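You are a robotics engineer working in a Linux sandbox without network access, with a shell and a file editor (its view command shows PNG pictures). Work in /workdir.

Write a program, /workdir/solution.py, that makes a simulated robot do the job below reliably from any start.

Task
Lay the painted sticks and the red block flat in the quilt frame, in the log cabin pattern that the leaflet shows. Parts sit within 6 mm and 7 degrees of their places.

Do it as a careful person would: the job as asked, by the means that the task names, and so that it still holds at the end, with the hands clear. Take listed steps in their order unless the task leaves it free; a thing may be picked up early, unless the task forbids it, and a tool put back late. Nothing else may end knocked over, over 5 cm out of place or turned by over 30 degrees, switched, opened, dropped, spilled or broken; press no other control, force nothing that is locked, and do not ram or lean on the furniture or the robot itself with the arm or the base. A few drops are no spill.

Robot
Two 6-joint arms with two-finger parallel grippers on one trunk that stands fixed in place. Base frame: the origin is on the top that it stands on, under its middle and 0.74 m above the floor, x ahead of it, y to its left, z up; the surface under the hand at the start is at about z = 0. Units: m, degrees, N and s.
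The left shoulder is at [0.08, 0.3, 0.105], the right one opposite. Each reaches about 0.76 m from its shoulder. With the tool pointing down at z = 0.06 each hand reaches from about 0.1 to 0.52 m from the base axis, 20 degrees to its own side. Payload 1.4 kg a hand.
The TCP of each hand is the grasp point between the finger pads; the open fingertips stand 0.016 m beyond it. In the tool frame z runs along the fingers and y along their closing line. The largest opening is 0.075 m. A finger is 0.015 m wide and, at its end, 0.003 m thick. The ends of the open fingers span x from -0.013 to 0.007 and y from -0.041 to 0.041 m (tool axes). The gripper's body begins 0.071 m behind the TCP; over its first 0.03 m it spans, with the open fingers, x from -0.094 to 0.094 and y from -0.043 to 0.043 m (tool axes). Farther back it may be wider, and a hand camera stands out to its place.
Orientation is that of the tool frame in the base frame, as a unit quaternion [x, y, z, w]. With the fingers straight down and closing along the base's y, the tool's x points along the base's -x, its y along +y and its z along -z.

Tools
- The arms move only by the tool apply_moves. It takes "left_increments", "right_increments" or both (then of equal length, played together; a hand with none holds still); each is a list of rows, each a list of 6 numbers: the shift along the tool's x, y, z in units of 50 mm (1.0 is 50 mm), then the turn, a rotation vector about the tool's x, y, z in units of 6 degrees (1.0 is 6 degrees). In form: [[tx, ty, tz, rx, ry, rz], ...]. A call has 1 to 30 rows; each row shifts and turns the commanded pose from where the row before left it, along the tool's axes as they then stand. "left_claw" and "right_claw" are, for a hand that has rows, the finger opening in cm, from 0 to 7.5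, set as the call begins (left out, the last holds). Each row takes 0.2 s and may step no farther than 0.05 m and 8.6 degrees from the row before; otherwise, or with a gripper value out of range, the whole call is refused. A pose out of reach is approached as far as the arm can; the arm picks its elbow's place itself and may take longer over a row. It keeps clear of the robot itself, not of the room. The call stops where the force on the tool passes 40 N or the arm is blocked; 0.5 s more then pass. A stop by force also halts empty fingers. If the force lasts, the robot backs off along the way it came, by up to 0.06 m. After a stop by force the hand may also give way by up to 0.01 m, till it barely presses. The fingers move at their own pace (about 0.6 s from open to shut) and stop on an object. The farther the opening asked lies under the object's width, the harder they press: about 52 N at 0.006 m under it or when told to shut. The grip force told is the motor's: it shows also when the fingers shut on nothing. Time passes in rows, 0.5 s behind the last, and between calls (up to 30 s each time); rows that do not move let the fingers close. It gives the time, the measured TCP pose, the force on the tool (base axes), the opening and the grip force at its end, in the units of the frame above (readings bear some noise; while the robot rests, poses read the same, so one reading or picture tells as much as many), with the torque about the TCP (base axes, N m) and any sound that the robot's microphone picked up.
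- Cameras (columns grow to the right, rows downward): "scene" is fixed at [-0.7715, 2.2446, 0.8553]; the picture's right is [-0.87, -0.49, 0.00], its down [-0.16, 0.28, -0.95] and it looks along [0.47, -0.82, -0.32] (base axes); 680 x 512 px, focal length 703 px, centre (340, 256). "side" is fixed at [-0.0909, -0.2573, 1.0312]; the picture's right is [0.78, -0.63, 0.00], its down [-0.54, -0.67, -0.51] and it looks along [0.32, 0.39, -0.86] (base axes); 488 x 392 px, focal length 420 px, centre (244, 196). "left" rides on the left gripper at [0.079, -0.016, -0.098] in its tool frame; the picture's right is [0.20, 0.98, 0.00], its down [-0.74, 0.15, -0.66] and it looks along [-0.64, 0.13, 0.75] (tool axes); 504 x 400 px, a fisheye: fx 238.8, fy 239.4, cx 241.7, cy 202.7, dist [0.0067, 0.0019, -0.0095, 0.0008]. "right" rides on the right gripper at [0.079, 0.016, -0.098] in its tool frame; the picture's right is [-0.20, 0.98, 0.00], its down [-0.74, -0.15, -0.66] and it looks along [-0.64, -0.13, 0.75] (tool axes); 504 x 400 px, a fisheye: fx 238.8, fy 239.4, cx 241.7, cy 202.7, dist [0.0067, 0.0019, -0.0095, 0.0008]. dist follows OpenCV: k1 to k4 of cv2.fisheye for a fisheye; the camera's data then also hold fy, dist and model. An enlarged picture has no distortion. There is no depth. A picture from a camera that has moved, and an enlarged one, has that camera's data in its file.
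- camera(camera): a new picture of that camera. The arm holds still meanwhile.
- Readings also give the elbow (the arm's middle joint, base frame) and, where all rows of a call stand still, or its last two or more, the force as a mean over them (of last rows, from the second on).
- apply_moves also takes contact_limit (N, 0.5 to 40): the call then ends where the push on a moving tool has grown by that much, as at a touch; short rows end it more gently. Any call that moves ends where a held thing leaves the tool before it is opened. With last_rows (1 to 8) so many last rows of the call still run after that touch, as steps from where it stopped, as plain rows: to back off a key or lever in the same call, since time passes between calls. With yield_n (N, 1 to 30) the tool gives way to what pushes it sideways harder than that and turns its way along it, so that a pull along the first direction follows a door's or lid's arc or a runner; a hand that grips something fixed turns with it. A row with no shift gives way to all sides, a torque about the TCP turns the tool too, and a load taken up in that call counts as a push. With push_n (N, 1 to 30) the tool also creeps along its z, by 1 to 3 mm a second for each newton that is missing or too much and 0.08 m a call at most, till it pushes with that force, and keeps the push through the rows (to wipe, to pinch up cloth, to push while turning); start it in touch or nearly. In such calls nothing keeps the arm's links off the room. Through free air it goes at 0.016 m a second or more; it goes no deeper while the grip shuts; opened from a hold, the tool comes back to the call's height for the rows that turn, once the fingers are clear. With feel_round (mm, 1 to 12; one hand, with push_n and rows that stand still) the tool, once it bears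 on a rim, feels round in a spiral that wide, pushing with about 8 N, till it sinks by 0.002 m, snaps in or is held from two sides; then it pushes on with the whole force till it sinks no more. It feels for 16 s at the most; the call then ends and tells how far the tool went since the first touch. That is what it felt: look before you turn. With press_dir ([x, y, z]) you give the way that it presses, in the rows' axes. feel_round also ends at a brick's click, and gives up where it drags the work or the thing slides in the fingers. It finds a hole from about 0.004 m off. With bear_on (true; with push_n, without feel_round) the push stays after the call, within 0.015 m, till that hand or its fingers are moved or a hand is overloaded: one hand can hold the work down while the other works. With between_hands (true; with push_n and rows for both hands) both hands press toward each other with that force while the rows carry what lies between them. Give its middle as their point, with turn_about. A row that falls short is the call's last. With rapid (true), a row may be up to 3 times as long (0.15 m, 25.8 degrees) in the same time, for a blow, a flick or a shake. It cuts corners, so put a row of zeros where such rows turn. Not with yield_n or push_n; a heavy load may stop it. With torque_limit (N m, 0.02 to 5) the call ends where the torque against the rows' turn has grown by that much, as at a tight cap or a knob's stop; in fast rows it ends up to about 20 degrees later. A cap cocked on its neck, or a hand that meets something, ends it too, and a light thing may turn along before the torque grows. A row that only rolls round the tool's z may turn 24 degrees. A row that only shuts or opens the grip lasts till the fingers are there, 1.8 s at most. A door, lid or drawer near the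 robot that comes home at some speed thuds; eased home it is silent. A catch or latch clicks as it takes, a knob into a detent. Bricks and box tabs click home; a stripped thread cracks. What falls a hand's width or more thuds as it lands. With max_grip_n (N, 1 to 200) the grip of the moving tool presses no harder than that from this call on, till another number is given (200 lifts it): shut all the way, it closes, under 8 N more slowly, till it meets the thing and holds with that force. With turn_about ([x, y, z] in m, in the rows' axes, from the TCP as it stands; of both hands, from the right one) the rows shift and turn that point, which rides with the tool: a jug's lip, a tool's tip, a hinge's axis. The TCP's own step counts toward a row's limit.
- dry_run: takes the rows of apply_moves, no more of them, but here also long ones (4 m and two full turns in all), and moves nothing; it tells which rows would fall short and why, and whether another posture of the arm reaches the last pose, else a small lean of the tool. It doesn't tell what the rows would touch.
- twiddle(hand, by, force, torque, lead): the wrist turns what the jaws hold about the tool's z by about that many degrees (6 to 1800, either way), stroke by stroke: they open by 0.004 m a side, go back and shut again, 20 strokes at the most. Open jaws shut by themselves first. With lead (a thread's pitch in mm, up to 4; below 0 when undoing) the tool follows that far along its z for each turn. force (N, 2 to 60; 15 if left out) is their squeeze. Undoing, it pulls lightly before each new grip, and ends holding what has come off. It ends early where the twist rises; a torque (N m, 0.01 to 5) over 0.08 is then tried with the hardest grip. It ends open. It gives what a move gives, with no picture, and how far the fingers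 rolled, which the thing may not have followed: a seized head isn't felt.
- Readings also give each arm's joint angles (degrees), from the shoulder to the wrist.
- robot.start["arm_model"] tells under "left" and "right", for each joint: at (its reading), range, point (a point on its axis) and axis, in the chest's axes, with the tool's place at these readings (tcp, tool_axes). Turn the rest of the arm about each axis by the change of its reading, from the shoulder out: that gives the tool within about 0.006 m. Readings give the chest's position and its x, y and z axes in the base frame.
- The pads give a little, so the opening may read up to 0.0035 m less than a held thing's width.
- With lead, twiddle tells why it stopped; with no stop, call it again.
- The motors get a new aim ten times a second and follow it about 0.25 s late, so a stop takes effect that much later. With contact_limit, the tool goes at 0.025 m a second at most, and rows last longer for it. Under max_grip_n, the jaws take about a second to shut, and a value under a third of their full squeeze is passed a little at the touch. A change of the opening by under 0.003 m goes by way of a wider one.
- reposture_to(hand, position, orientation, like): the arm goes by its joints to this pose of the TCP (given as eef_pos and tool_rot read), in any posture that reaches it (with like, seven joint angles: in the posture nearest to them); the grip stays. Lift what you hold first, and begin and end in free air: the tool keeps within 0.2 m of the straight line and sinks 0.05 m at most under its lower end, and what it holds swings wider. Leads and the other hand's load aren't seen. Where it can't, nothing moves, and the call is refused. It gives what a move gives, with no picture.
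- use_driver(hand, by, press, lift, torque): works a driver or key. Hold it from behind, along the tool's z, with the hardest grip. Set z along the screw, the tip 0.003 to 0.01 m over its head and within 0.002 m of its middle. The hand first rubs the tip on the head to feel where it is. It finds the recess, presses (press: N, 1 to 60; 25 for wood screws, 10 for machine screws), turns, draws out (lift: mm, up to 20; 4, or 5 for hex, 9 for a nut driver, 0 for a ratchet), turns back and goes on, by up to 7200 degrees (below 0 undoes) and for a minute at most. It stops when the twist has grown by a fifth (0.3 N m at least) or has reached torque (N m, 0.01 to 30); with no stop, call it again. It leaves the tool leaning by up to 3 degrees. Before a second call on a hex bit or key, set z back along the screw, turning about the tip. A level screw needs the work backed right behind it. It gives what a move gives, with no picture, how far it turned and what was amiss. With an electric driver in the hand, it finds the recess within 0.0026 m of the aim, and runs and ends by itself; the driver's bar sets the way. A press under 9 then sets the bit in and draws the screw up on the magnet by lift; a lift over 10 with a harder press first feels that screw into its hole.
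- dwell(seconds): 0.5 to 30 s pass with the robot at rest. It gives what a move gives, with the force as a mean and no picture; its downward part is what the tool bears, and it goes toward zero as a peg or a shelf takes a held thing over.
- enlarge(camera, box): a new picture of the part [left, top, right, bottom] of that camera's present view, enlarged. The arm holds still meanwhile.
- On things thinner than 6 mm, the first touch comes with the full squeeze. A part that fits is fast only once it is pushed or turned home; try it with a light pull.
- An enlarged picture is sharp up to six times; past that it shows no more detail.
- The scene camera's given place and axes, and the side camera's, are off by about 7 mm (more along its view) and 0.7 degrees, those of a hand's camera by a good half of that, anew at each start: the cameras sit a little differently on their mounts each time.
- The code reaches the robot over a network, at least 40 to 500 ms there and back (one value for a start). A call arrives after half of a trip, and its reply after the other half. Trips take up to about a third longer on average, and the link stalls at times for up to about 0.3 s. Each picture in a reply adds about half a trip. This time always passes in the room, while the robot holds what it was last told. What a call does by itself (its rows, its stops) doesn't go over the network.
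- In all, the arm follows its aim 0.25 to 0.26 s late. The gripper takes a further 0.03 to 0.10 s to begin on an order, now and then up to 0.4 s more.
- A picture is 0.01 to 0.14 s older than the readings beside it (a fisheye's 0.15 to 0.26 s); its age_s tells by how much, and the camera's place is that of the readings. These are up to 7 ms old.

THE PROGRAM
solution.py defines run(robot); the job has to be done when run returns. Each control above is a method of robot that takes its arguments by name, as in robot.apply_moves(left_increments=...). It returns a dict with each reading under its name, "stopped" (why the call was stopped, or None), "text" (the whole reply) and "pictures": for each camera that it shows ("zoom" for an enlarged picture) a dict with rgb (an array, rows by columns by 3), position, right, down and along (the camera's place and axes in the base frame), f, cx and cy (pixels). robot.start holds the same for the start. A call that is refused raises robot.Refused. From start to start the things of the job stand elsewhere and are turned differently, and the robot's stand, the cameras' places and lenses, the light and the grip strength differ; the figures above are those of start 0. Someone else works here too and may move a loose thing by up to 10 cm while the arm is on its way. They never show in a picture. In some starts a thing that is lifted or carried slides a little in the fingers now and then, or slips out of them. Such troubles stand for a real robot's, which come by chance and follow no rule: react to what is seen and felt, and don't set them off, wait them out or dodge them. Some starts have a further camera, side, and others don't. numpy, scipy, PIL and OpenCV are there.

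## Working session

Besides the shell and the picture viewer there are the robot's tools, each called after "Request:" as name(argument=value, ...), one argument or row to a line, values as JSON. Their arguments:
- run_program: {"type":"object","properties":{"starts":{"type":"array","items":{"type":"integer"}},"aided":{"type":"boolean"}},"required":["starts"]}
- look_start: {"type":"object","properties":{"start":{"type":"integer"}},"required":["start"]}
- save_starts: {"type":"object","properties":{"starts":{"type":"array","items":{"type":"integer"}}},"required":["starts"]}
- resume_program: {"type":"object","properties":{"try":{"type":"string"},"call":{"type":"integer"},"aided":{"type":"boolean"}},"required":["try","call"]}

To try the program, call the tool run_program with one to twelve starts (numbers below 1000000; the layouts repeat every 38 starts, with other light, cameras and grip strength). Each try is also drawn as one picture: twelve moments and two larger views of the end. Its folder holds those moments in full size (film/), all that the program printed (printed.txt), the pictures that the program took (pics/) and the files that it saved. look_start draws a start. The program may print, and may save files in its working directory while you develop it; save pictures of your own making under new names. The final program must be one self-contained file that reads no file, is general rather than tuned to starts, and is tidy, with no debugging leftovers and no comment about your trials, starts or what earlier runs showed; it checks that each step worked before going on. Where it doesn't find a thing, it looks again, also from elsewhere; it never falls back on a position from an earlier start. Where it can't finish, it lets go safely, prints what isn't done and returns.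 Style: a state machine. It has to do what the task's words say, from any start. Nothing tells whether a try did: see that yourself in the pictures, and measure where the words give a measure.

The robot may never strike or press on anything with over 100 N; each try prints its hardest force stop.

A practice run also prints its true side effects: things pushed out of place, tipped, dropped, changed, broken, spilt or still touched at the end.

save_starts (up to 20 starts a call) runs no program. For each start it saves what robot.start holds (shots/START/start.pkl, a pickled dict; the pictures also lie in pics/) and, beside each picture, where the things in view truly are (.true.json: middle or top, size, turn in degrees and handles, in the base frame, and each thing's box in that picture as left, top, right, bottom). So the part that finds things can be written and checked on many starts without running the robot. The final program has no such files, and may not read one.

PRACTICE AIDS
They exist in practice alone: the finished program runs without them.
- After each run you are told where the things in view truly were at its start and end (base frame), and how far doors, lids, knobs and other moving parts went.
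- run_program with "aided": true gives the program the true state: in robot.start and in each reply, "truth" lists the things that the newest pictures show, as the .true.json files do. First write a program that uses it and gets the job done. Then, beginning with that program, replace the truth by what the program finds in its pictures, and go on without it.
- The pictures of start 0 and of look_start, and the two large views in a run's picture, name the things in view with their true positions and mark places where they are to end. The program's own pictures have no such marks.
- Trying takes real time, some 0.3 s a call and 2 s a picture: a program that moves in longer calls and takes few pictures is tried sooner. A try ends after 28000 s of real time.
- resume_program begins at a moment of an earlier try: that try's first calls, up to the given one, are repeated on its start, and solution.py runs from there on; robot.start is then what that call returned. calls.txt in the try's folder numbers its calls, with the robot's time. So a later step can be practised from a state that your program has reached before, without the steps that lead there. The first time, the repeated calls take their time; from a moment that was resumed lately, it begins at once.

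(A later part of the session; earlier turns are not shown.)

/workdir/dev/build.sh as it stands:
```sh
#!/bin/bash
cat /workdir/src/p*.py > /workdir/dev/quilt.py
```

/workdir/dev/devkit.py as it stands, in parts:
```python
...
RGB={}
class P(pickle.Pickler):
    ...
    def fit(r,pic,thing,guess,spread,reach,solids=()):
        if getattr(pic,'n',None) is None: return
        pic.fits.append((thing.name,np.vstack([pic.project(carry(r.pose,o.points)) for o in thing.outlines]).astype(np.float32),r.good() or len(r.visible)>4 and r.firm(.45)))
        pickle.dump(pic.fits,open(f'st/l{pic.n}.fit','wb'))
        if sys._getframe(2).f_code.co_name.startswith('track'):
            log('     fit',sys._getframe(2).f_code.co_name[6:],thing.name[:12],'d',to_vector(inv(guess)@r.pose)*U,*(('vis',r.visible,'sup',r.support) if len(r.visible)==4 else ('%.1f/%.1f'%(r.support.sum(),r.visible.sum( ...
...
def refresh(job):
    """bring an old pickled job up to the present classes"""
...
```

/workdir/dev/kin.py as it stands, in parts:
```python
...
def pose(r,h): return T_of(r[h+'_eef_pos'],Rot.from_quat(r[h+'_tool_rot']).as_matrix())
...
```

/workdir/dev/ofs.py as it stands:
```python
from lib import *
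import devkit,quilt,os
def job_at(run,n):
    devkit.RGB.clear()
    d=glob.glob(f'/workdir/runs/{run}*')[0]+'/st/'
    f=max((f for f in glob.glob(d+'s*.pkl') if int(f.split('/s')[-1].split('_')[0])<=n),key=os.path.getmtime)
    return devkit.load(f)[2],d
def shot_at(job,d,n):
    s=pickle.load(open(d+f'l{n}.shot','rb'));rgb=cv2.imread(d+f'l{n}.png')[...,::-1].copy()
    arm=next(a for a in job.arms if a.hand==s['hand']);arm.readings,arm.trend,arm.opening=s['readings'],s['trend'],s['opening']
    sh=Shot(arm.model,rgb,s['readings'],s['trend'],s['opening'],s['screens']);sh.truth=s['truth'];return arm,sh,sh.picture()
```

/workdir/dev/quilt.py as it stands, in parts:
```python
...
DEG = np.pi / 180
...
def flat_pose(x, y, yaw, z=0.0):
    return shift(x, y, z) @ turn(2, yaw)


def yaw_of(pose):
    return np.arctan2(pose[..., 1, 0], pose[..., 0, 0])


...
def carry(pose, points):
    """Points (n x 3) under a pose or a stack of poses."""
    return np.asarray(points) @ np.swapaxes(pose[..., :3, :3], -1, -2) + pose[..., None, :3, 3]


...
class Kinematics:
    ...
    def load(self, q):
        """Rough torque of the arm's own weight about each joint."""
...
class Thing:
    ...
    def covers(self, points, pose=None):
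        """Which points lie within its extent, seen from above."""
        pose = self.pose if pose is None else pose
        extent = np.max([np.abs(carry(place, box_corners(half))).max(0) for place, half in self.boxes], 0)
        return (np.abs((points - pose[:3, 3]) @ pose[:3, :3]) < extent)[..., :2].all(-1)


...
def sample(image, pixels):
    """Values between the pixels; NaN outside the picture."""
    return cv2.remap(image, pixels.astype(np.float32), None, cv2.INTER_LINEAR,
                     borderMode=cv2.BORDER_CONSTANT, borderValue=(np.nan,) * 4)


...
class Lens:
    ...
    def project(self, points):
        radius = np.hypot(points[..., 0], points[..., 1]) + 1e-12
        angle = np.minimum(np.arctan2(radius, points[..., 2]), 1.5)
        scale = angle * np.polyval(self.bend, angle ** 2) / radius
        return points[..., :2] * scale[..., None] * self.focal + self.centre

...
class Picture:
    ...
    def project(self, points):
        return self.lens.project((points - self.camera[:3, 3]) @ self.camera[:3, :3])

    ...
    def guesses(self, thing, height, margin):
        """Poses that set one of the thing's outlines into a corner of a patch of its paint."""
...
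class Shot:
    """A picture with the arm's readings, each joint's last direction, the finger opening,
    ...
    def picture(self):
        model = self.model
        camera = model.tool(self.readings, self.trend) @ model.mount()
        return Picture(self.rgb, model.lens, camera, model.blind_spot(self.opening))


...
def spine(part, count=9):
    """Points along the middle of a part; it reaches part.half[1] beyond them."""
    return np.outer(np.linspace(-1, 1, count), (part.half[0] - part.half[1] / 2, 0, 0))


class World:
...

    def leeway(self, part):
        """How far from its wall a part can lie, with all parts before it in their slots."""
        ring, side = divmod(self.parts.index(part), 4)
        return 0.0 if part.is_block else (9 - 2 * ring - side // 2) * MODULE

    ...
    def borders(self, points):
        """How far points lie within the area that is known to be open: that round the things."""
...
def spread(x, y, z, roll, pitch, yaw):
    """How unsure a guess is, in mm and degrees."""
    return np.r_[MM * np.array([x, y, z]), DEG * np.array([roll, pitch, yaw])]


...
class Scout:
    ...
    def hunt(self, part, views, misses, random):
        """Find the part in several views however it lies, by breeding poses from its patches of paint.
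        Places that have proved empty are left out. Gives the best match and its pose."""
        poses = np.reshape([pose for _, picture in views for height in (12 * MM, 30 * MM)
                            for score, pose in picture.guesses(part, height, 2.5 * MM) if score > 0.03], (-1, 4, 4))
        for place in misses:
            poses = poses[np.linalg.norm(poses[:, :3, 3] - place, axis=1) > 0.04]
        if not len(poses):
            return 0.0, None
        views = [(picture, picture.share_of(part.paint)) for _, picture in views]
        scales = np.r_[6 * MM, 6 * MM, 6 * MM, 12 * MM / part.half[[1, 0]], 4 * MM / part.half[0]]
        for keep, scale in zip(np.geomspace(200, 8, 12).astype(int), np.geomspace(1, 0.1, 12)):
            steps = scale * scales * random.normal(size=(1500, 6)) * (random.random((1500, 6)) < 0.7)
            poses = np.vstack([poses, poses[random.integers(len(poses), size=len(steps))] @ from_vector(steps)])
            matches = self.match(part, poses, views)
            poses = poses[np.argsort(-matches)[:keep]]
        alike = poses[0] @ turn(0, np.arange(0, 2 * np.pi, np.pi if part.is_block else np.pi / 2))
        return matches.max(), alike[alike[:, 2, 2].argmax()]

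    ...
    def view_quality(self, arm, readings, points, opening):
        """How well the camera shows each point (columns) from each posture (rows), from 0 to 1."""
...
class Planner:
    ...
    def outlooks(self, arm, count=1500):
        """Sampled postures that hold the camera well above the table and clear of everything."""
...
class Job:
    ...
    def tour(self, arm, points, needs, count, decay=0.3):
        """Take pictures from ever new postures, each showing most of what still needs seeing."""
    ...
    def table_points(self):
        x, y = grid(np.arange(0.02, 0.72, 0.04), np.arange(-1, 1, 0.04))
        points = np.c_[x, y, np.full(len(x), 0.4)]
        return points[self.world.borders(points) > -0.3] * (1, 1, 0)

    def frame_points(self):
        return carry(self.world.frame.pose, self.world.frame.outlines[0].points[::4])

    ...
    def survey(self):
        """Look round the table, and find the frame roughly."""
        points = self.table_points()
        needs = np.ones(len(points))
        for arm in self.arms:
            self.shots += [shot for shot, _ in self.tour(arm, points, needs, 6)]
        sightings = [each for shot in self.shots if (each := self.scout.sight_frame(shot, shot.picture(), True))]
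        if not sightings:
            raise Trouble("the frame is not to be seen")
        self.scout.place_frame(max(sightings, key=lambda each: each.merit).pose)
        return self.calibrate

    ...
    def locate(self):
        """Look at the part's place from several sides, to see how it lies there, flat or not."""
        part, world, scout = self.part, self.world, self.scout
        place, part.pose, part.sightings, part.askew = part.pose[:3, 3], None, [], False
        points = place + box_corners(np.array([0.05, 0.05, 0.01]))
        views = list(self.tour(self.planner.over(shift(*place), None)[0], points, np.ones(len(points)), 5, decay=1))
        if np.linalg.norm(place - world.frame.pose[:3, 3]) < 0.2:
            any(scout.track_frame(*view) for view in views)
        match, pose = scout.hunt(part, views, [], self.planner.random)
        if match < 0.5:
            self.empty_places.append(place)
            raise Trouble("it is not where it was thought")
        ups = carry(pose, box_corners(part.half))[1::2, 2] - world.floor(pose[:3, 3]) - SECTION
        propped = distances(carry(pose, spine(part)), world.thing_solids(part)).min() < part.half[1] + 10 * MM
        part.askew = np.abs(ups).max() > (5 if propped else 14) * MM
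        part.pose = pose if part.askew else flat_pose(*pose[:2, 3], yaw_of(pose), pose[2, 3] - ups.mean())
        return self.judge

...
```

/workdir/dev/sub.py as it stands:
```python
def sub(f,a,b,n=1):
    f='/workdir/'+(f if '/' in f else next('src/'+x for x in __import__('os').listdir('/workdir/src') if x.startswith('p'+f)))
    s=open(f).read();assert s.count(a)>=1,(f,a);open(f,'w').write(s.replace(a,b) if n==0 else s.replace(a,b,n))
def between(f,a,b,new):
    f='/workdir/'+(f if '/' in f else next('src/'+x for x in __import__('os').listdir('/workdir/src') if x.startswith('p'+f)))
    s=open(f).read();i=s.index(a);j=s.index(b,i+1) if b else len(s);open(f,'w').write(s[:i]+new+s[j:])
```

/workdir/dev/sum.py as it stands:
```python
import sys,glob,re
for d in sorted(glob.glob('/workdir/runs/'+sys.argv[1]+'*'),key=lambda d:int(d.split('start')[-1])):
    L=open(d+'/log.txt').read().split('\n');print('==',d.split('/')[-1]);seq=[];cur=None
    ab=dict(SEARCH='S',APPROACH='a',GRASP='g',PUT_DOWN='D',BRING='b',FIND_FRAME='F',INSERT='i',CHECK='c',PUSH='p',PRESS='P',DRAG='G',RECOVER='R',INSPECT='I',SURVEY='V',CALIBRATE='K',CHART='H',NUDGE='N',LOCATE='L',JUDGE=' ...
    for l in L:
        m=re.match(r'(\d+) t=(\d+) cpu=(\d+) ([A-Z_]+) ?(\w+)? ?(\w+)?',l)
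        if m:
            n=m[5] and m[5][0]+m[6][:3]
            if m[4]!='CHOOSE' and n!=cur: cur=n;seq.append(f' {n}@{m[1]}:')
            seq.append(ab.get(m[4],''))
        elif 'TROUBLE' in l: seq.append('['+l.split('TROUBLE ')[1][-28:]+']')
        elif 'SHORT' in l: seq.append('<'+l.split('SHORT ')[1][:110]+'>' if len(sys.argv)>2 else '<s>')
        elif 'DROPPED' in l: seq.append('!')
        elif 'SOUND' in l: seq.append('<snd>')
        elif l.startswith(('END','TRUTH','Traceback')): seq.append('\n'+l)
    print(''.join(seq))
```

```bash
cd /workdir; python dev/sum.py 030 | sed -E 's/ [a-z]{4}@[0-9]+:(agD)?agbicpc\b//g' | cut -c1-500; cat dev/lg.sh
```

```text
== 030_start73
VKH swhi@265:ag[0 mm, which is not its width]RaGagbicpc spin@700:ag[ngers came down on something]RagDagbicpc syel@939:agbi<s>[t arm fell short of its mark]Rbicpc rblo@1002:agbicPcI
END 1060 1662.4 laid 17 troubles 3
TRUTH n 15 worst mm/deg/tilt [2.2 1.  0. ]
== 030_start74
VKH swhi@272:Sagbicpc ltea@730:ag[0 mm, which is not its width]RaSagbicpc rblo@987:agbicPcI
END 1044 1714.8 laid 17 troubles 1
TRUTH n 15 worst mm/deg/tilt [2. 1. 0.]
== 030_start75
VKH swhi@266:GSGGag[0 mm, which is not its width]RaagDagbicpc stea@879:aSagbicpc lyel@942:GGagbicpc rblo@1074:agDagbicPcI
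END 1157 1749.6 laid 17 troubles 1
TRUTH n 15 worst mm/deg/tilt [2.2 0.  0. ]
== 030_start77
VKH lbla@121:agbi[it did not go down]Rbicpc rblo@1026:agDagbicPcI
END 1111 1950.3 laid 17 troubles 1
TRUTH n 15 worst mm/deg/tilt [2.8 0.  0. ]
== 030_start78
VKH sblu@362:aGagDagbicpc rblo@952:agDagbicPcI
END 1034 1661.8 laid 17 troubles 0
TRUTH n 15 worst mm/deg/tilt [2.1 0.  0. ]
== 030_start88
VKH lpin@608:GGGGagDagbicpc ltea@831:GGSGagbicpc rblo@1115:agbicPcI
END 1170 1812.2 laid 17 troubles 0
TRUTH n 15 worst mm/deg/tilt [2.8 1.  0. ]
== 030_start90
VKH lwhi@223:GagDagbicpc swhi@312:aagbicpc lpur@571:Gagbicpc lyel@909:aagDagbicpc rblo@1071:agbi[its first end did not dip in]Rbi[its first end did not dip in]RbicPcI
END 1159 1760.1 laid 17 troubles 2
TRUTH n 15 worst mm/deg/tilt [2.8 0.  0. ]
== 030_start94
VKH lbei@443:SLaagDagbicpc lpin@735:GagDagbicpc rblo@1107:agbicPcI
END 1162 1895.2 laid 17 troubles 0
TRUTH n 15 worst mm/deg/tilt [2.2 2.  0. ]
== 030_start98
VKH lbei@418:Sagbicpc lyel@856:GagDagbicpc rblo@991:agbicPcI
END 1046 1949.9 laid 17 troubles 0
TRUTH n 15 worst mm/deg/tilt [2.2 0.  0. ]
== 030_start109
VKH stea@823:GGagDagbicpc lyel@939:aagDagbicpc rblo@1064:agbicPcI
END 1123 1729.3 laid 17 troubles 0
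TRUTH n 15 worst mm/deg/tilt [3.6 1.  0. ]
== 030_start114
VKH lwhi@216:agbicLagDagbicpc lbei@485:agbicpcpc sbei@548:SLag[0 mm, which is not its width]RLag[0 mm, which is not its width]RLG[no hand can get at it]RLag[0 mm, which is not its width]RLag[0 mm, which is not its width]RL[ is not where it was thought]RSLG[no hand can get at it]RLag[0 mm, which is not its width]RLag[0 mm, which is not its width]RL[ is not where it was thought]RSLGGGG
END 1037 1902.9 laid 7 troubles 10
TRUTH n 15 worst mm/deg/tilt [638.1  89.    0. ]
== 030_start152
VKH sbei@478:GagDagbicpc lpur@568:aagDagbicpc spur@650:aagbicpc syel@942:GGGagDagbicpc rblo@1069:aag[0 mm, which is not its width]RaG[no hand can get at it]RG[no hand can get at it]RLG[no hand can get at it]RG[no hand can get at it]RG[no hand can get at it]RLG[no hand can get at it]RG[no hand can get at it]RG[no hand can get at it]RLG[no hand can get at it]RG[no hand can get at it]RG[no hand can get at it]R
END 1166 1861.5 laid 16 troubles 12
TRUTH n 15 worst mm/deg/tilt [487.7  24.    0. ]
#!/bin/bash
# lg.sh RUN from to
awk -v a=$2 -v b=$3 '/^[0-9]+ t=/{n=$1} n>=a&&n<=b' /workdir/runs/$1*/log.txt | grep -v "CHOOSE" | sed 's/ cpu=[0-9]*//; s/np.float64//g; s/  */ /g; s/ stick//; s/quilt frame //' | cut -c1-${4:-170}
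```

```bash
cd /workdir; dev/lg.sh 030_start114 540 720 200 | grep -v "^ look" | head -90; grep -A2 "CHART" runs/030_start114/log.txt | head -3; grep "leaflet\|seen" runs/030_start114/log.txt runs/030_start152/log.txt
```

```text
544 t=916 CHECK long beige 
 fingers 545 75.0 -> 74.8
 fit frame d [ 0.1 0.6 -0.4 0.1 -0.1 -0.1] 18.2/21.9 0.76 str 0.4
 fit part long beige s d [ 0.4 3. 2.2 -0.1 0.2 0.1] vis [1. 1. 1. 1.] sup [1. 1. 1. 1.] str 1.1
548 t=922 JUDGE long beige 
 offset [ 0.4 3. 2.2 -0.1 0.2 0.1]
548 t=922 SEARCH short beige 
 DEV 556 [-0.4 1.4 -1.7 -0. 0.3 0.5] q [-65.6 20.3 50.1 81.2 -12. 7.8]
 anchor 557 resync
 hunt 0.47 (array([246.2, 273.8, 24.2]), 'yaw 103 tilt 32') (array([507., 845., 9.]), -14.0, 0)
594 t=1008 LOCATE short beige 
 fit frame d [-1. -0.5 -0.2 -0.1 0.3 0.1] 22.2/26.8 0.91 str 0.5
 hunt 0.50 (array([301.9, 241.7, 43.9]), 'yaw 14 tilt 36') (array([507., 845., 9.]), -14.0, 0)
611 t=1042 JUDGE short beige 
 offset [ 9.7 4.7 24.1 -35.4 -5.5 -2. ]
611 t=1042 PLAN short beige 
 fingers 612 34.6 -> 34.8
 fingers 614 24.6 -> 24.1
615 t=1054 APPROACH short beige at [301.9 241.7 43.9] yaw 14 left RELAY grasp [-0. 0. 11.8] z [0.0, 0.0, -1.0] open 35
615 t=1054 GRASP short beige 
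 fingers 616 34.6 -> 34.9
 go 619 settle miss [-1.3 -0.5 -0.5] F [-3.1, -2.0, -1.2]
 go 620 settle miss [-0.9 -0.4 0.1] F [0.3, -0.4, 1.3]
 fingers 621 0.0 -> 0.3
 TROUBLE the fingers shut to 0 mm, which is not its width
621 t=1065 RECOVER short beige 
 anchor 623 recover
623 t=1068 LOCATE short beige 
 fit frame d [ 0.6 0.9 -0.8 -0.2 -0. 0. ] 25.1/28.0 0.92 str 0.7
 hunt 0.62 (array([244.3, 267.8, 23.9]), 'yaw 105 tilt 17') (array([507., 845., 9.]), -14.0, 0)
641 t=1099 JUDGE short beige 
 offset [-40.2 43.3 4.6 -15.7 10.2 -89.1]
641 t=1099 PLAN short beige 
 fingers 644 34.6 -> 35.1
 fingers 646 24.6 -> 25.0
647 t=1117 APPROACH short beige at [244.3 267.8 23.9] yaw 105 left RELAY grasp [-23.1 -1.9 15. ] z [-0.38, 0.15, -0.91] open 35
647 t=1117 GRASP short beige 
 fingers 648 34.6 -> 35.1
 go 651 settle miss [ 0.7 0.8 -0.5] F [-2.2, -1.0, -0.1]
 go 652 settle miss [-0.7 0.8 0.7] F [-0.2, 0.4, 2.1]
 fingers 653 0.0 -> 0.4
 TROUBLE the fingers shut to 0 mm, which is not its width
653 t=1128 RECOVER short beige 
 anchor 655 recover
655 t=1130 LOCATE short beige 
 fit frame d [ 0.4 0.7 -0.7 0.1 -0. -0.1] 22.7/26.5 0.84 str 0.5
 hunt 0.57 (array([243.5, 268.3, 25.4]), 'yaw 105 tilt 35') (array([507., 845., 9.]), -14.0, 0)
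672 t=1155 JUDGE short beige 
 offset [-41.2 43.4 6.1 -31.2 23.6 -87.2]
672 t=1155 PLAN short beige 
672 t=1155 DRAG short beige at [243.5 268.3 25.4] yaw 105
 TROUBLE no hand can get at it
672 t=1155 RECOVER short beige 
 anchor 673 recover
673 t=1168 LOCATE short beige 
 fit frame d [ 0.7 -0.9 -1.8 -0.1 0.1 0.1] 24.6/26.4 0.96 str 1.5
 hunt 0.61 (array([244.9, 272. , 25. ]), 'yaw 104 tilt 36') (array([507., 845., 9.]), -14.0, 0)
689 t=1191 JUDGE short beige 
 offset [-39.7 47.5 6.7 -30. 26.9 -87.2]
689 t=1191 PLAN short beige 
 fingers 692 34.6 -> 34.9
 fingers 694 24.6 -> 25.4
695 t=1207 APPROACH short beige at [244.9 272. 25. ] yaw 104 left RELAY grasp [ 0.9 4.1 13.9] z [0.0, -0.16, -0.99] open 35
695 t=1207 GRASP short beige 
 fingers 696 34.6 -> 35.1
 go 700 settle miss [ 0.6 1. -0.1] F [-3.5, 0.7, -0.3]
 go 701 settle miss [ 0.2 1.1 -0.3] F [0.4, -1.0, 1.6]
 fingers 702 0.0 -> 0.0
 TROUBLE the fingers shut to 0 mm, which is not its width
702 t=1221 RECOVER short beige 
 anchor 704 recover
704 t=1224 LOCATE short beige 
 fit frame d [-0.7 0.5 -1.4 -0. 0.1 0. ] 22.4/24.5 0.95 str 1.2
 hunt 0.60 (array([332.2, 292.8, 31.5]), 'yaw 104 tilt 30') (array([507., 845., 9.]), -14.0, 0)
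90 t=140 cpu=23 CHART  
   look 93 left tcp [267.4 -23.6 269. ]
   look 97 left tcp [215.6 721.4 146.3]
runs/030_start114/log.txt:   leaflet [545.8 288.9] trays [(array([349.5, 583. ]), np.float64(140.0), np.float64(160.0)), (array([348.6,   1.4]), np.float64(140.0), np.float64(160.0))] frame [278.1 297. ] [8, 11]
runs/030_start114/log.txt:   seen {'lbla': (6, 6), 'sbla': (10, 11), 'lwhi': (1, 1), 'swhi': (2, 2), 'lblu': (7, 7), 'sblu': (7, 7), 'lbei': (5, 5), 'sbei': (0, 0), 'lpur': (6, 6), 'spur': (6, 6), 'lpin': (1, 1), 'spin': (3, 3), 'ltea': (13, 13), 'stea': (7, 7), 'lyel': (11, 11), 'syel': (0, 0), 'rred': (0, 0)}
runs/030_start152/log.txt:   leaflet [545.8 288.9] trays [(array([351.3, 583.5]), np.float64(140.0), np.float64(160.0)), (array([348.3,   2.2]), np.float64(140.0), np.float64(160.0))] frame [278.1 297.4] [8, 10]
runs/030_start152/log.txt:   seen {'lbla': (3, 3), 'sbla': (8, 10), 'lwhi': (2, 2), 'swhi': (2, 2), 'lblu': (6, 6), 'sblu': (7, 7), 'lbei': (5, 5), 'sbei': (1, 1), 'lpur': (7, 7), 'spur': (6, 6), 'lpin': (2, 2), 'spin': (3, 3), 'ltea': (15, 15), 'stea': (6, 6), 'lyel': (7, 7), 'syel': (0, 0), 'rred': (3, 3)}
```

```bash
cd /workdir; dev/lg.sh 030_start152 1069 1120 200 | head -60; cat dev/show.py
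```

```text
1069 t=1642 JUDGE short yellow 
 offset [-1.3 -0.4 -0.7 -0.5 1.3 0.7]
1069 t=1642 PLAN red block 
 fingers 1070 67.6 -> 67.7
 fingers 1072 42.6 -> 42.7
1073 t=1647 APPROACH red block at [657. 557.1 11. ] yaw 48 left RELAY grasp [ 2.1 7.2 14. ] z [0.5, -0.55, -0.67] open 68
 fingers 1074 75.0 -> 74.7
 DEV 1076 [ 0.3 -0.7 2.6 -1.8 0.6 0.5] q [27.5 56.6 10.4 66. 4.9 32.5]
 anchor 1077 resync
 look 1078 left tcp [610.9 595. 157. ]
1078 t=1654 PLAN red block 
 fingers 1079 62.6 -> 62.7
 fingers 1081 42.6 -> 42.8
1082 t=1660 APPROACH red block at [661.8 557. 9.6] yaw 48 left RELAY grasp [-2.6 8.3 17. ] z [0.49, -0.56, -0.67] open 63
 fingers 1083 75.0 -> 74.6
 look 1086 left tcp [636.6 583. 93.5]
1086 t=1663 GRASP red block 
 fingers 1087 62.6 -> 62.7
 go 1090 settle miss [-0.3 1.9 -0.7] F [-7.2, -3.2, -0.3]
 go 1091 settle miss [-0.8 1.7 -0.2] F [5.0, 3.0, 0.1]
 go 1092 settle miss [-1.8 1.1 -3.9] F [-2.3, -1.7, -2.0]
 go 1093 settle miss [-1.5 1.6 3.4] F [7.0, 3.6, 0.2]
 go 1094 settle miss [-2.6 0.9 -1.6] F [-8.2, -4.3, 0.6]
 go 1095 settle miss [-1.9 0.9 -1.3] F [-9.6, -5.0, -1.1]
 fingers 1096 0.0 -> 0.0
 TROUBLE the fingers shut to 0 mm, which is not its width
1096 t=1679 RECOVER red block 
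 anchor 1098 recover
1098 t=1682 PLAN red block 
 fingers 1099 62.6 -> 63.2
 fingers 1101 42.6 -> 43.1
1102 t=1687 APPROACH red block at [659.5 557.9 9.6] yaw 47 left RELAY grasp [-0.9 6.2 17. ] z [0.51, -0.54, -0.67] open 63
 fingers 1103 75.0 -> 75.2
 look 1106 left tcp [622.1 583. 127.8]
1106 t=1690 PLAN red block 
1106 t=1690 DRAG red block at [686. 562.2 9.7] yaw 39
 TROUBLE no hand can get at it
1106 t=1690 RECOVER red block 
 anchor 1107 recover
1107 t=1697 PLAN red block 
1107 t=1697 DRAG red block at [686. 562.2 9.7] yaw 39
 TROUBLE no hand can get at it
1107 t=1697 RECOVER red block 
 anchor 1108 recover
1108 t=1704 LOCATE red block 
 look 1111 left tcp [452.5 470.4 154.3]
 look 1114 left tcp [467.1 437.9 163. ]
 look 1117 left tcp [427.6 541.7 239.7]
 look 1121 left tcp [453.4 445.1 176.2]
 look 1124 left tcp [322.1 527.2 187.6]
 hunt 0.65 (array([684.3, 561.1, 11.2]), 'yaw 27 tilt 13') (array([686., 566., 9.]), -141.0, 0)
import sys,pickle,glob,cv2,numpy as np
# show.py scale RUN N N RUN N ...
k=float(sys.argv[1]);ims=[]
for n in sys.argv[2:]:
    if '_' in n: d=glob.glob('/workdir/runs/'+n.replace('_','_start'))[0];tag=n;continue
    I=cv2.resize(cv2.imread(f'{d}/st/l{n}.png'),None,fx=k,fy=k,interpolation=cv2.INTER_CUBIC if k>1 else cv2.INTER_AREA)
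    try: F=pickle.load(open(f'{d}/st/l{n}.fit','rb'))
    except Exception: F=[]
    for name,px,ok in F:
        if 'frame' in name: px=px[:144:2]
        for u in px[::2]:
            if np.isfinite(u).all() and abs(u).max()<2000: cv2.circle(I,tuple(int(round(x)) for x in ((u+.5)*k-.5)*16),8,(0,255,0) if ok else (0,0,255),-1,cv2.LINE_AA,4)
    cv2.putText(I,tag+' '+n,(5,18),0,.55,(0,255,255),2);ims.append(I)
c=max(1,int(1550//ims[0].shape[1]));c=min(c,len(ims))
while len(ims)%c: ims.append(0*ims[0])
cv2.imwrite('/workdir/v/a.png',np.vstack([np.hstack(ims[i:i+c]) for i in range(0,len(ims),c)]))
```

```bash
cd /workdir/dev; cat > t71.py <<'E'
from ofs import *
np.set_printoptions(precision=2,suppress=True)
job,d=job_at('030_start114',548);w=job.world;p=job.part;print(p.name)
T=flat_pose(.507,.843,-14*DEG,.009)
for n in sorted(int(f.split('/l')[-1][:-5]) for f in glob.glob(d+'l*.shot')):
    if n>594: break
    arm,sh,pic=shot_at(job,d,n)
    px=pic.project(carry(T,spine(p)));c=sample(pic.colours,px[None])[0]
    if np.isfinite(c).all(1).mean()>.5:
        g=[(s,q) for s,q in pic.guesses(p,p.rest+.0025,.0025) if np.linalg.norm(q[:2,3]-T[:2,3])<.06]
        f=pic.fit(p,T,spread(4,4,2.5,.6,.6,4),5,sh.screens)
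        print(n,arm.hand,'range %.2f'%np.linalg.norm(T[:3,3]-pic.camera[:3,3]),'h %.2f'%pic.camera[2,3],px[4].round(),np.nanmedian(c,0),'vis %.1f'%np.isfinite(c).all(1).mean(),[round(s,2) for s,q in g],f.visible,f.support)
E
python t71.py; ./lg.sh 030_start114 548 593 | grep look
```

```text
short beige stick
21 left range 0.97 h 0.21 [453. 234.] [0.86 0.73 0.54] vis 1.0 [] [1. 1. 1. 1.] [1.   1.   1.   0.92]
32 right range 1.05 h 0.33 [462. 141.] [0.91 0.76 0.58] vis 1.0 [] [0.   0.08 1.   0.04] [0.   0.08 1.   0.04]
35 right range 0.95 h 0.27 [352. 164.] [0.89 0.74 0.54] vis 0.9 [] [0.   0.27 0.   0.27] [0.   0.27 0.   0.27]
41 right range 1.02 h 0.29 [297. 197.] [0.22 0.21 0.2 ] vis 1.0 [] [0. 0. 0. 0.] [0. 0. 0. 0.]
44 right range 1.07 h 0.27 [140. 175.] [0.75 0.63 0.47] vis 1.0 [] [0. 0. 0. 0.] [0. 0. 0. 0.]
47 right range 0.94 h 0.23 [124. 193.] [0.82 0.68 0.49] vis 1.0 [] [0. 0. 0. 0.] [0. 0. 0. 0.]
50 right range 0.91 h 0.30 [385. 133.] [0.94 0.8  0.6 ] vis 1.0 [] [0. 0. 0. 0.] [0. 0. 0. 0.]
53 right range 0.93 h 0.31 [395.  32.] [0.99 0.83 0.6 ] vis 1.0 [] [1.   0.46 0.   0.5 ] [1.   0.46 0.   0.5 ]
56 right range 0.97 h 0.20 [432.  93.] [0.86 0.72 0.54] vis 1.0 [] [0. 0. 0. 0.] [0. 0. 0. 0.]
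59 right range 0.97 h 0.28 [274. 208.] [0.12 0.12 0.11] vis 1.0 [] [0. 0. 0. 0.] [0. 0. 0. 0.]
62 right range 0.91 h 0.22 [ 52. 135.] [0.24 0.23 0.22] vis 1.0 [] [0. 0. 0. 0.] [0. 0. 0. 0.]
65 right range 0.97 h 0.21 [106. 140.] [0.8  0.67 0.48] vis 1.0 [] [1.   0.27 0.   0.23] [1.   0.27 0.   0.23]
97 left range 0.47 h 0.21 [190. 219.] [0.76 0.64 0.45] vis 1.0 [np.float32(0.33)] [0.   0.88 1.   0.81] [0.   0.81 0.83 0.81]
100 left range 0.48 h 0.17 [117.  93.] [0.77 0.65 0.46] vis 1.0 [np.float32(0.27)] [1. 1. 1. 1.] [0.33 0.04 1.   0.85]
118 right range 1.00 h 0.29 [247. 201.] [0.75 0.65 0.5 ] vis 1.0 [] [1. 1. 1. 1.] [0.5 1.  1.  1. ]
159 left range 0.70 h 0.15 [456. 229.] [0.77 0.65 0.47] vis 1.0 [] [1. 1. 1. 1.] [1.   0.92 1.   0.96]
170 left range 0.72 h 0.18 [429. 274.] [0.78 0.66 0.48] vis 1.0 [] [1. 1. 1. 1.] [1.   0.92 0.83 0.92]
190 left range 0.66 h 0.24 [398. 237.] [0.73 0.61 0.44] vis 1.0 [] [1. 1. 1. 1.] [0.83 0.92 1.   0.96]
257 left range 0.64 h 0.15 [462. 210.] [0.75 0.62 0.45] vis 1.0 [] [1. 1. 1. 1.] [0.67 1.   1.   0.92]
260 left range 0.63 h 0.19 [443. 154.] [0.75 0.63 0.46] vis 1.0 [] [1. 1. 1. 1.] [0.83 0.96 0.83 1.  ]
335 left range 0.66 h 0.18 [419. 231.] [0.73 0.61 0.44] vis 1.0 [] [1. 1. 1. 1.] [0.83 1.   1.   1.  ]
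346 left range 0.63 h 0.15 [464. 216.] [0.75 0.62 0.45] vis 1.0 [] [1. 1. 1. 1.] [0.83 1.   0.83 0.85]
366 left range 0.77 h 0.23 [427. 248.] [0.76 0.63 0.46] vis 1.0 [] [1. 1. 1. 1.] [1.   1.   1.   0.92]
370 left range 0.74 h 0.15 [409. 288.] [0.77 0.64 0.47] vis 0.8 [] [0.   0.81 1.   0.77] [0.   0.77 1.   0.77]
381 left range 0.72 h 0.19 [488. 260.] [0.82 0.69 0.5 ] vis 0.6 [] [1.   0.38 0.   0.46] [1.   0.38 0.   0.46]
428 left range 0.70 h 0.15 [453. 238.] [0.76 0.64 0.47] vis 1.0 [] [1. 1. 1. 1.] [1.   1.   1.   0.81]
439 left range 0.70 h 0.15 [453. 231.] [0.78 0.65 0.47] vis 1.0 [] [1. 1. 1. 1.] [1.   0.96 1.   0.96]
459 left range 0.70 h 0.21 [402. 251.] [0.73 0.61 0.44] vis 1.0 [] [0.   0.81 1.   0.85] [0.   0.81 1.   0.85]
485 left range 0.68 h 0.17 [410. 260.] [0.75 0.63 0.45] vis 0.9 [] [0.   0.92 1.   0.85] [0.   0.85 1.   0.81]
508 left range 0.71 h 0.27 [136. 219.] [0.8  0.67 0.49] vis 0.9 [] [1.   0.81 0.   0.88] [1.   0.81 0.   0.85]
548 left range 0.67 h 0.16 [432. 227.] [0.71 0.58 0.43] vis 1.0 [] [1. 1. 1. 1.] [1.   0.96 0.83 0.96]
551 left range 0.84 h 0.29 [440. 347.] [0.9  0.76 0.56] vis 0.9 [] [1.   0.73 0.   0.85] [1.   0.73 0.   0.77]
564 left range 0.50 h 0.26 [189. 174.] [0.79 0.66 0.48] vis 0.6 [] [0.   0.5  1.   0.46] [0.   0.46 1.   0.46]
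579 right range 1.01 h 0.27 [459. 138.] [0.88 0.74 0.54] vis 1.0 [] [1. 1. 1. 1.] [1. 1. 1. 1.]
585 right range 1.09 h 0.28 [400. 147.] [0.91 0.77 0.57] vis 1.0 [] [1. 1. 1. 1.] [1.   0.96 0.67 1.  ]
588 right range 1.02 h 0.36 [ 86. 209.] [0.89 0.75 0.56] vis 1.0 [] [1. 1. 1. 1.] [0.67 1.   1.   1.  ]
591 right range 1.18 h 0.17 [462. 114.] [0.88 0.74 0.56] vis 1.0 [] [1. 1. 1. 1.] [1. 1. 1. 1.]
594 right range 0.99 h 0.35 [413. 169.] [0.84 0.7  0.51] vis 1.0 [] [1. 1. 1. 1.] [1.   1.   0.33 1.  ]
 look 551 left tcp [207.2 142.4 186.3]
 look 554 left tcp [312.4 317.2 177.8]
 look 558 left tcp [265.2 -72.4 202.1]
 look 561 left tcp [ 87.6 52.9 180.6]
 look 564 left tcp [252.7 636.8 196. ]
 look 567 left tcp [106.8 526.2 168.1]
 look 570 left tcp [285.4 326.6 205.3]
 look 576 right tcp [ 349.3 -261.9 214.2]
 look 579 right tcp [107.3 8.6 162.1]
 look 582 right tcp [ 266.5 -271.6 160.2]
 look 585 right tcp [ 460.6 -122.2 245.8]
 look 588 right tcp [296.5 -21.1 255.8]
 look 591 right tcp [ 329.8 -250.3 132.9]
 look 594 right tcp [174.8 45.5 241.2]
```

```bash
cd /workdir; python dev/show.py 1 030_114 97 100 564 567 257 548
```

```text
(no output)
```

View /workdir/v/a.png

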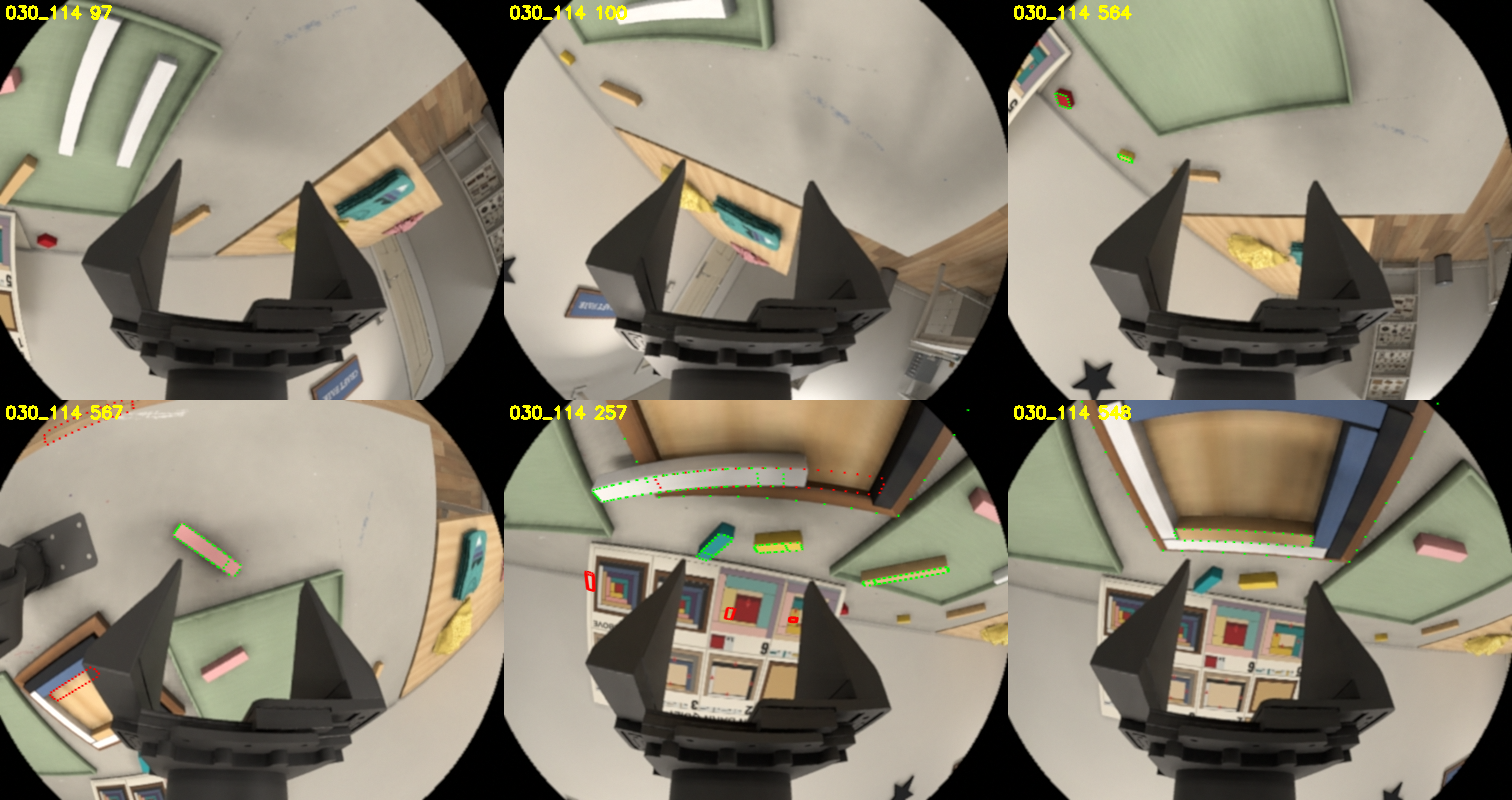

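```bash
cd /workdir/dev; cat > e2.py <<'E'
from sub import *
sub('90','''    def frame_points(self):''','''    def unseen(self, points):
        """How much each point still needs seeing after the views of the table so far, from 0 to 1."""
        seen = sum(self.scout.view_quality(arm, shot.readings[None], points, OPEN)[0] ** 2
                   for arm in self.arms for shot in self.shots if shot.model is arm.model)
        return 0.2 ** (seen - seen.min())

    def frame_points(self):''')
sub('90','''        needs = np.ones(len(points))
        for shot in self.shots:
            arm = next(arm for arm in self.arms if arm.model is shot.model)
            needs *= 0.3 ** scout.view_quality(arm, shot.readings[None], points, OPEN)[0]
        for arm in self.arms:''','''        needs = self.unseen(points)
        for arm in self.arms:''')
E
cat > t72.py <<'E'
from ofs import *
np.set_printoptions(precision=2,suppress=True,linewidth=200)
job,d=job_at('030_start114',548);devkit.refresh(job);w=job.world;p=job.part
pts=job.table_points();print(len(pts),len(job.shots))
Q=np.array([job.scout.view_quality(a,s.readings[None],pts,OPEN)[0] for a in job.arms for s in job.shots if s.model is a.model])
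xs,ys=np.unique(pts[:,0]),np.unique(pts[:,1])
def show(v): 
    for x in xs[::-2]: print('%.2f'%x,''.join('%2d'%min(9,v[(pts[:,0]==x)&(pts[:,1]==y)][0]*10) for y in ys[::-1]))
print(ys[[0,-1]]);show(Q.max(0))
best=np.zeros(len(pts))
for a in job.arms:
    o=job.planner.outlooks(a);best=np.maximum(best,job.scout.view_quality(a,o,pts,OPEN).max(0))
print();show(best)
E
python t72.py
```

```text
756 34
[-0.68  0.96]
0.70  1 1 1 1 1 2 2 2 2 2 2 2 2 2 3 3 3 3 3 3 3 3 3 3 3 3 3 3 3 3 3 3 3 3 3 3 2 2 2 2 2 2
0.62  2 2 2 2 2 2 2 2 3 3 3 3 3 3 3 4 4 4 4 4 4 4 4 4 4 4 3 3 3 3 3 3 3 3 3 3 3 3 3 2 2 2
0.54  2 2 3 2 2 3 3 3 3 3 4 4 4 4 4 4 5 5 5 5 5 4 5 5 5 5 4 4 4 4 4 4 4 4 4 4 3 3 3 3 3 2
0.46  3 3 3 3 3 3 4 4 4 4 5 5 5 6 6 6 6 6 6 7 7 6 6 6 6 5 5 6 6 6 5 5 5 5 5 4 4 4 4 3 3 3
0.38  3 4 4 4 5 4 5 6 6 6 6 7 7 7 7 7 8 8 8 9 9 8 7 8 9 6 6 7 8 7 7 7 6 6 6 5 5 4 4 4 3 3
0.30  4 4 5 5 6 7 7 8 8 8 8 8 9 9 9 9 9 9 9 9 9 9 9 8 9 9 9 8 8 9 9 8 7 7 6 6 5 5 4 4 4 3
0.22  4 5 6 6 7 8 9 9 9 9 3 3 5 9 9 9 9 9 9 9 9 9 9 9 9 9 9 9 9 9 9 9 8 7 6 5 6 5 4 4 3 3
0.14  4 5 6 7 8 9 9 9 3 3 3 4 6 6 7 7 9 9 9 9 8 9 9 9 9 9 9 9 9 8 8 8 8 7 6 5 5 4 4 4 3 3
0.06  4 5 6 7 8 8 9 3 3 4 4 4 5 5 6 6 6 7 7 7 7 8 9 9 9 9 9 9 6 7 7 6 6 6 5 5 4 4 3 3 3 2

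0.70  2 3 3 3 3 3 4 4 4 4 4 5 5 5 6 6 5 5 5 6 5 5 4 4 5 5 5 5 5 5 5 5 5 5 4 4 3 3 3 3 3 2
0.62  3 3 3 4 4 4 5 5 6 6 5 7 7 7 7 7 7 7 7 7 7 6 6 6 6 6 6 7 7 7 6 6 6 6 5 5 4 4 4 3 3 3
0.54  3 3 4 4 5 5 6 6 7 8 8 7 9 9 9 9 9 9 8 9 9 8 8 8 7 8 8 8 8 8 8 8 8 7 6 6 5 5 4 4 3 3
0.46  4 4 5 5 6 6 7 8 9 9 9 9 9 9 9 9 9 9 9 9 9 9 9 9 9 9 9 9 9 9 9 9 9 9 8 7 6 5 5 4 4 3
0.38  4 5 5 6 7 7 9 9 9 9 9 9 9 9 9 9 9 9 9 9 9 9 9 9 9 9 9 9 9 9 9 9 9 9 9 8 7 5 4 4 3 3
0.30  4 5 6 6 7 8 9 9 9 9 9 9 9 9 9 9 9 9 9 9 9 9 9 9 9 9 9 9 9 9 9 9 9 9 8 7 6 5 5 4 3 3
0.22  5 6 7 8 9 9 9 9 9 9 9 9 9 9 9 9 9 9 9 9 9 9 9 9 9 9 9 9 9 9 9 9 9 9 9 8 6 5 4 4 3 3
0.14  5 6 7 8 9 9 9 9 9 9 9 9 9 9 9 9 9 9 9 9 9 9 9 9 9 9 9 9 9 9 9 9 9 7 8 7 6 5 4 4 3 3
0.06  5 6 7 8 9 9 9 9 9 9 9 9 9 9 9 9 8 8 9 9 9 9 9 9 9 9 9 9 9 9 8 8 8 5 5 4 4 4 3 3 3 3
```

```bash
cd /workdir/dev; cat > t73.py <<'E'
from ofs import *
np.set_printoptions(precision=2,suppress=True,linewidth=200)
def travel(s,arm,goal,opening=OPEN): arm.readings=goal
def look(s):
    a=s.arm;return Shot(a.model,None,a.readings,a.trend,OPEN,[]),None
Job.travel=travel;Job.look=look;Job.use=lambda s,a:setattr(s,'arm',a)
far=np.array([(.507,.845,0),(.645,.752,0),(.668,.711,0),(.466,.872,0),(.662,.561,0),(.25,.8,0),(.126,.633,0),(.525,-.213,0),(.273,-.374,0),(.41,-.37,0),(.089,-.096,0)])
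for name,power,base,reach in(('old',None,1,9),('lin',1,.3,9),('lin',1,.3,.76),('sq',2,.2,.76),('sq',2,.05,.76)):
  res=[];two=[]
  for seed in range(5):
    job,d=job_at('030_start114',548);devkit.refresh(job);job.planner.random=np.random.default_rng(seed)
    pts=job.table_points();pts=pts[np.min([np.linalg.norm(pts[:,:2]-a.kinematics.base,axis=1) for a in job.arms],0)<reach]
    Q=lambda pts,shots:np.array([job.scout.view_quality(a,s.readings[None],pts,OPEN)[0] for a in job.arms for s in shots if s.model is a.model])
    needs=np.ones(len(pts))
    if power:
        seen=(Q(pts,job.shots)**power).sum(0);needs=1+20*base**(seen-seen.min())
    shots=[s for a in job.arms for s,_ in job.tour(a,pts,needs,7)]
    q=np.sort(Q(far,shots),0);res.append(q[-1]);two.append(q[-2])
  print(name,base,reach,np.mean(res,0),np.mean(two,0))
E
python t73.py
```

```text
old 1 9 [0.31 0.29 0.3  0.31 0.39 0.46 0.8  0.69 0.85 0.72 0.83] [0.23 0.2  0.19 0.24 0.23 0.34 0.58 0.49 0.66 0.57 0.75]
lin 0.3 9 [0.38 0.34 0.33 0.39 0.26 0.59 0.87 0.62 0.76 0.75 0.81] [0.3  0.24 0.21 0.3  0.19 0.46 0.72 0.49 0.43 0.6  0.69]
lin 0.3 0.76 [0.32 0.3  0.3  0.31 0.3  0.52 0.87 0.62 0.66 0.64 0.85] [0.23 0.2  0.19 0.24 0.21 0.44 0.74 0.47 0.4  0.59 0.76]
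sq 0.2 0.76 [0.4  0.32 0.33 0.41 0.34 0.46 0.73 0.63 0.75 0.73 0.83] [0.3  0.26 0.27 0.27 0.3  0.38 0.57 0.52 0.41 0.58 0.72]
sq 0.05 0.76 [0.36 0.32 0.32 0.38 0.34 0.57 0.71 0.59 0.74 0.67 0.76] [0.32 0.27 0.26 0.28 0.26 0.44 0.58 0.46 0.53 0.58 0.69]
```

```bash
cd /workdir/dev; cat > e2.py <<'E'
from sub import *
sub('75','''        Places that have proved empty are left out. Gives the best match and its pose."""
''','''        Places that have proved empty are left out, and the frame unless the part has been near it.
        Gives the best match and its pose."""
''')
sub('75','''        if not len(poses):
            return 0.0, None
''','''        if not self.world.near_frame(part.last_place):
            poses = poses[~self.world.frame.covers(poses[:, :3, 3])]
        if not len(poses):
            return 0.0, None
''')
sub('70','''    def leeway(self, part):''','''    def near_frame(self, place):
        return np.linalg.norm(place - self.frame.pose[:3, 3]) < 0.2

    def leeway(self, part):''')
sub('90','''        if np.linalg.norm(place - world.frame.pose[:3, 3]) < 0.2:
''','''        if world.near_frame(place):
''')
E
python e2.py; ./build.sh; cat > t74.py <<'E'
from ofs import *
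np.set_printoptions(precision=2,suppress=True,linewidth=200)
job,d=job_at('030_start114',548);devkit.refresh(job);w=job.world;p=job.part
views=[shot_at(job,d,n)[1:] for n in (551,554,558,561,564,567,570,576,579,582,585,588,591,594)]
miss=[]
for k in range(4):
    m,q=job.scout.hunt(p,views,miss,job.planner.random);print(m,q[:3,3]*1e3,yaw_of(q)/DEG);miss.append(q[:3,3])
E
python t74.py
```

```text
0.47290928345740424 [-56.11 447.82  43.18] 85.46611549313131
0.3056696513681943 [322.49 979.15  31.74] 72.99735521424161
0.274160242485312 [ 333.34 1049.32   26.54] 79.57160849200663
0.261306029504446 [-55.41 816.51  44.34] 89.48874328867541
```

```bash
cd /workdir/dev; cat > e3.py <<'E'
from sub import *
sub('75','''        for place in misses:
''','''        poses = poses[self.world.on_table(poses[:, :3, 3])]
        for place in misses:
''')
sub('70','''    def near_frame(self, place):''','''    def on_table(self, points):
        """Which points lie where a part may be: ahead of the robot, and in or just beyond the open area."""
        return (points[:, 0] > 0) & (self.borders(points * (1, 1, 0) + (0, 0, 1)) > -0.08)

    def near_frame(self, place):''')
E
python e3.py; ./build.sh; python t74.py; cat > t75.py <<'E'
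from ofs import *
np.set_printoptions(precision=0,suppress=True,linewidth=200)
for r in sorted(glob.glob('/workdir/runs/030_*')+glob.glob('/workdir/runs/028_*')):
    n=min(int(f.split('/s')[-1].split('_')[0]) for f in glob.glob(r+'/st/s*_choose.pkl'))
    devkit.RGB.clear();job=devkit.load(f'{r}/st/s{n}_choose.pkl')[2];devkit.refresh(job)
    T={}
    for f in glob.glob(r+'/st/l*.shot'):
        if int(f.split('/l')[-1][:-5])<=n: T.update(pickle.load(open(f,'rb'))['truth'])
    lost=[p for p in job.world.parts if p.pose is None]
    if lost: views=[(s,s.picture()) for s in job.shots]
    for p in lost:
        t0=time.time();m,q=job.scout.hunt(p,views,[],job.planner.random)
        print(r[-11:],p.name,'%.2f'%m,q is not None and q[:2,3]*1e3,p.name in T and T[p.name]['centre'],'%.0fs'%(time.time()-t0),flush=True)
E
timeout 570 python t75.py
```

```text
0.30432883740995853 [320.92 979.78  32.32] 74.82322610313778
0.10690269311632304 [652.55 564.38  36.49] 70.65215920152177
0.0632815504418984 [674.3  626.47  19.77] 78.75319573677587
0.07645618757424895 [644.33 553.01  27.38] 56.73402577821458
028_start61 long white stick 0.68 [291. 515.] [0.3, 0.518, 0.014] 22s
028_start64 short white stick 0.54 [346. 517.] [0.037, 0.5, 0.009] 21s
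028_start65 short white stick 0.60 [378. 465.] [0.348, 0.577, 0.014] 25s
30_start114 short beige stick 0.50 [430. 517.] [0.507, 0.845, 0.009] 22s
30_start114 short yellow stick 0.61 [452. 337.] [0.645, 0.752, 0.009] 20s
30_start114 red block 0.31 [654. 555.] [0.662, 0.561, 0.009] 20s
30_start152 short yellow stick 0.60 [452. 337.] [0.645, 0.752, 0.009] 30s
030_start74 short white stick 0.68 [286. 530.] [0.29, 0.535, 0.014] 32s
030_start78 long yellow stick 0.60 [347. 752.] [0.347, 0.756, 0.009] 30s
030_start88 long pink stick 0.56 [666. 689.] [0.668, 0.711, 0.009] 30s
030_start94 long beige stick 0.53 [590. 651.] [0.597, 0.656, 0.009] 29s
030_start98 long beige stick 0.51 [626. 580.] [0.63, 0.581, 0.009] 27s
```

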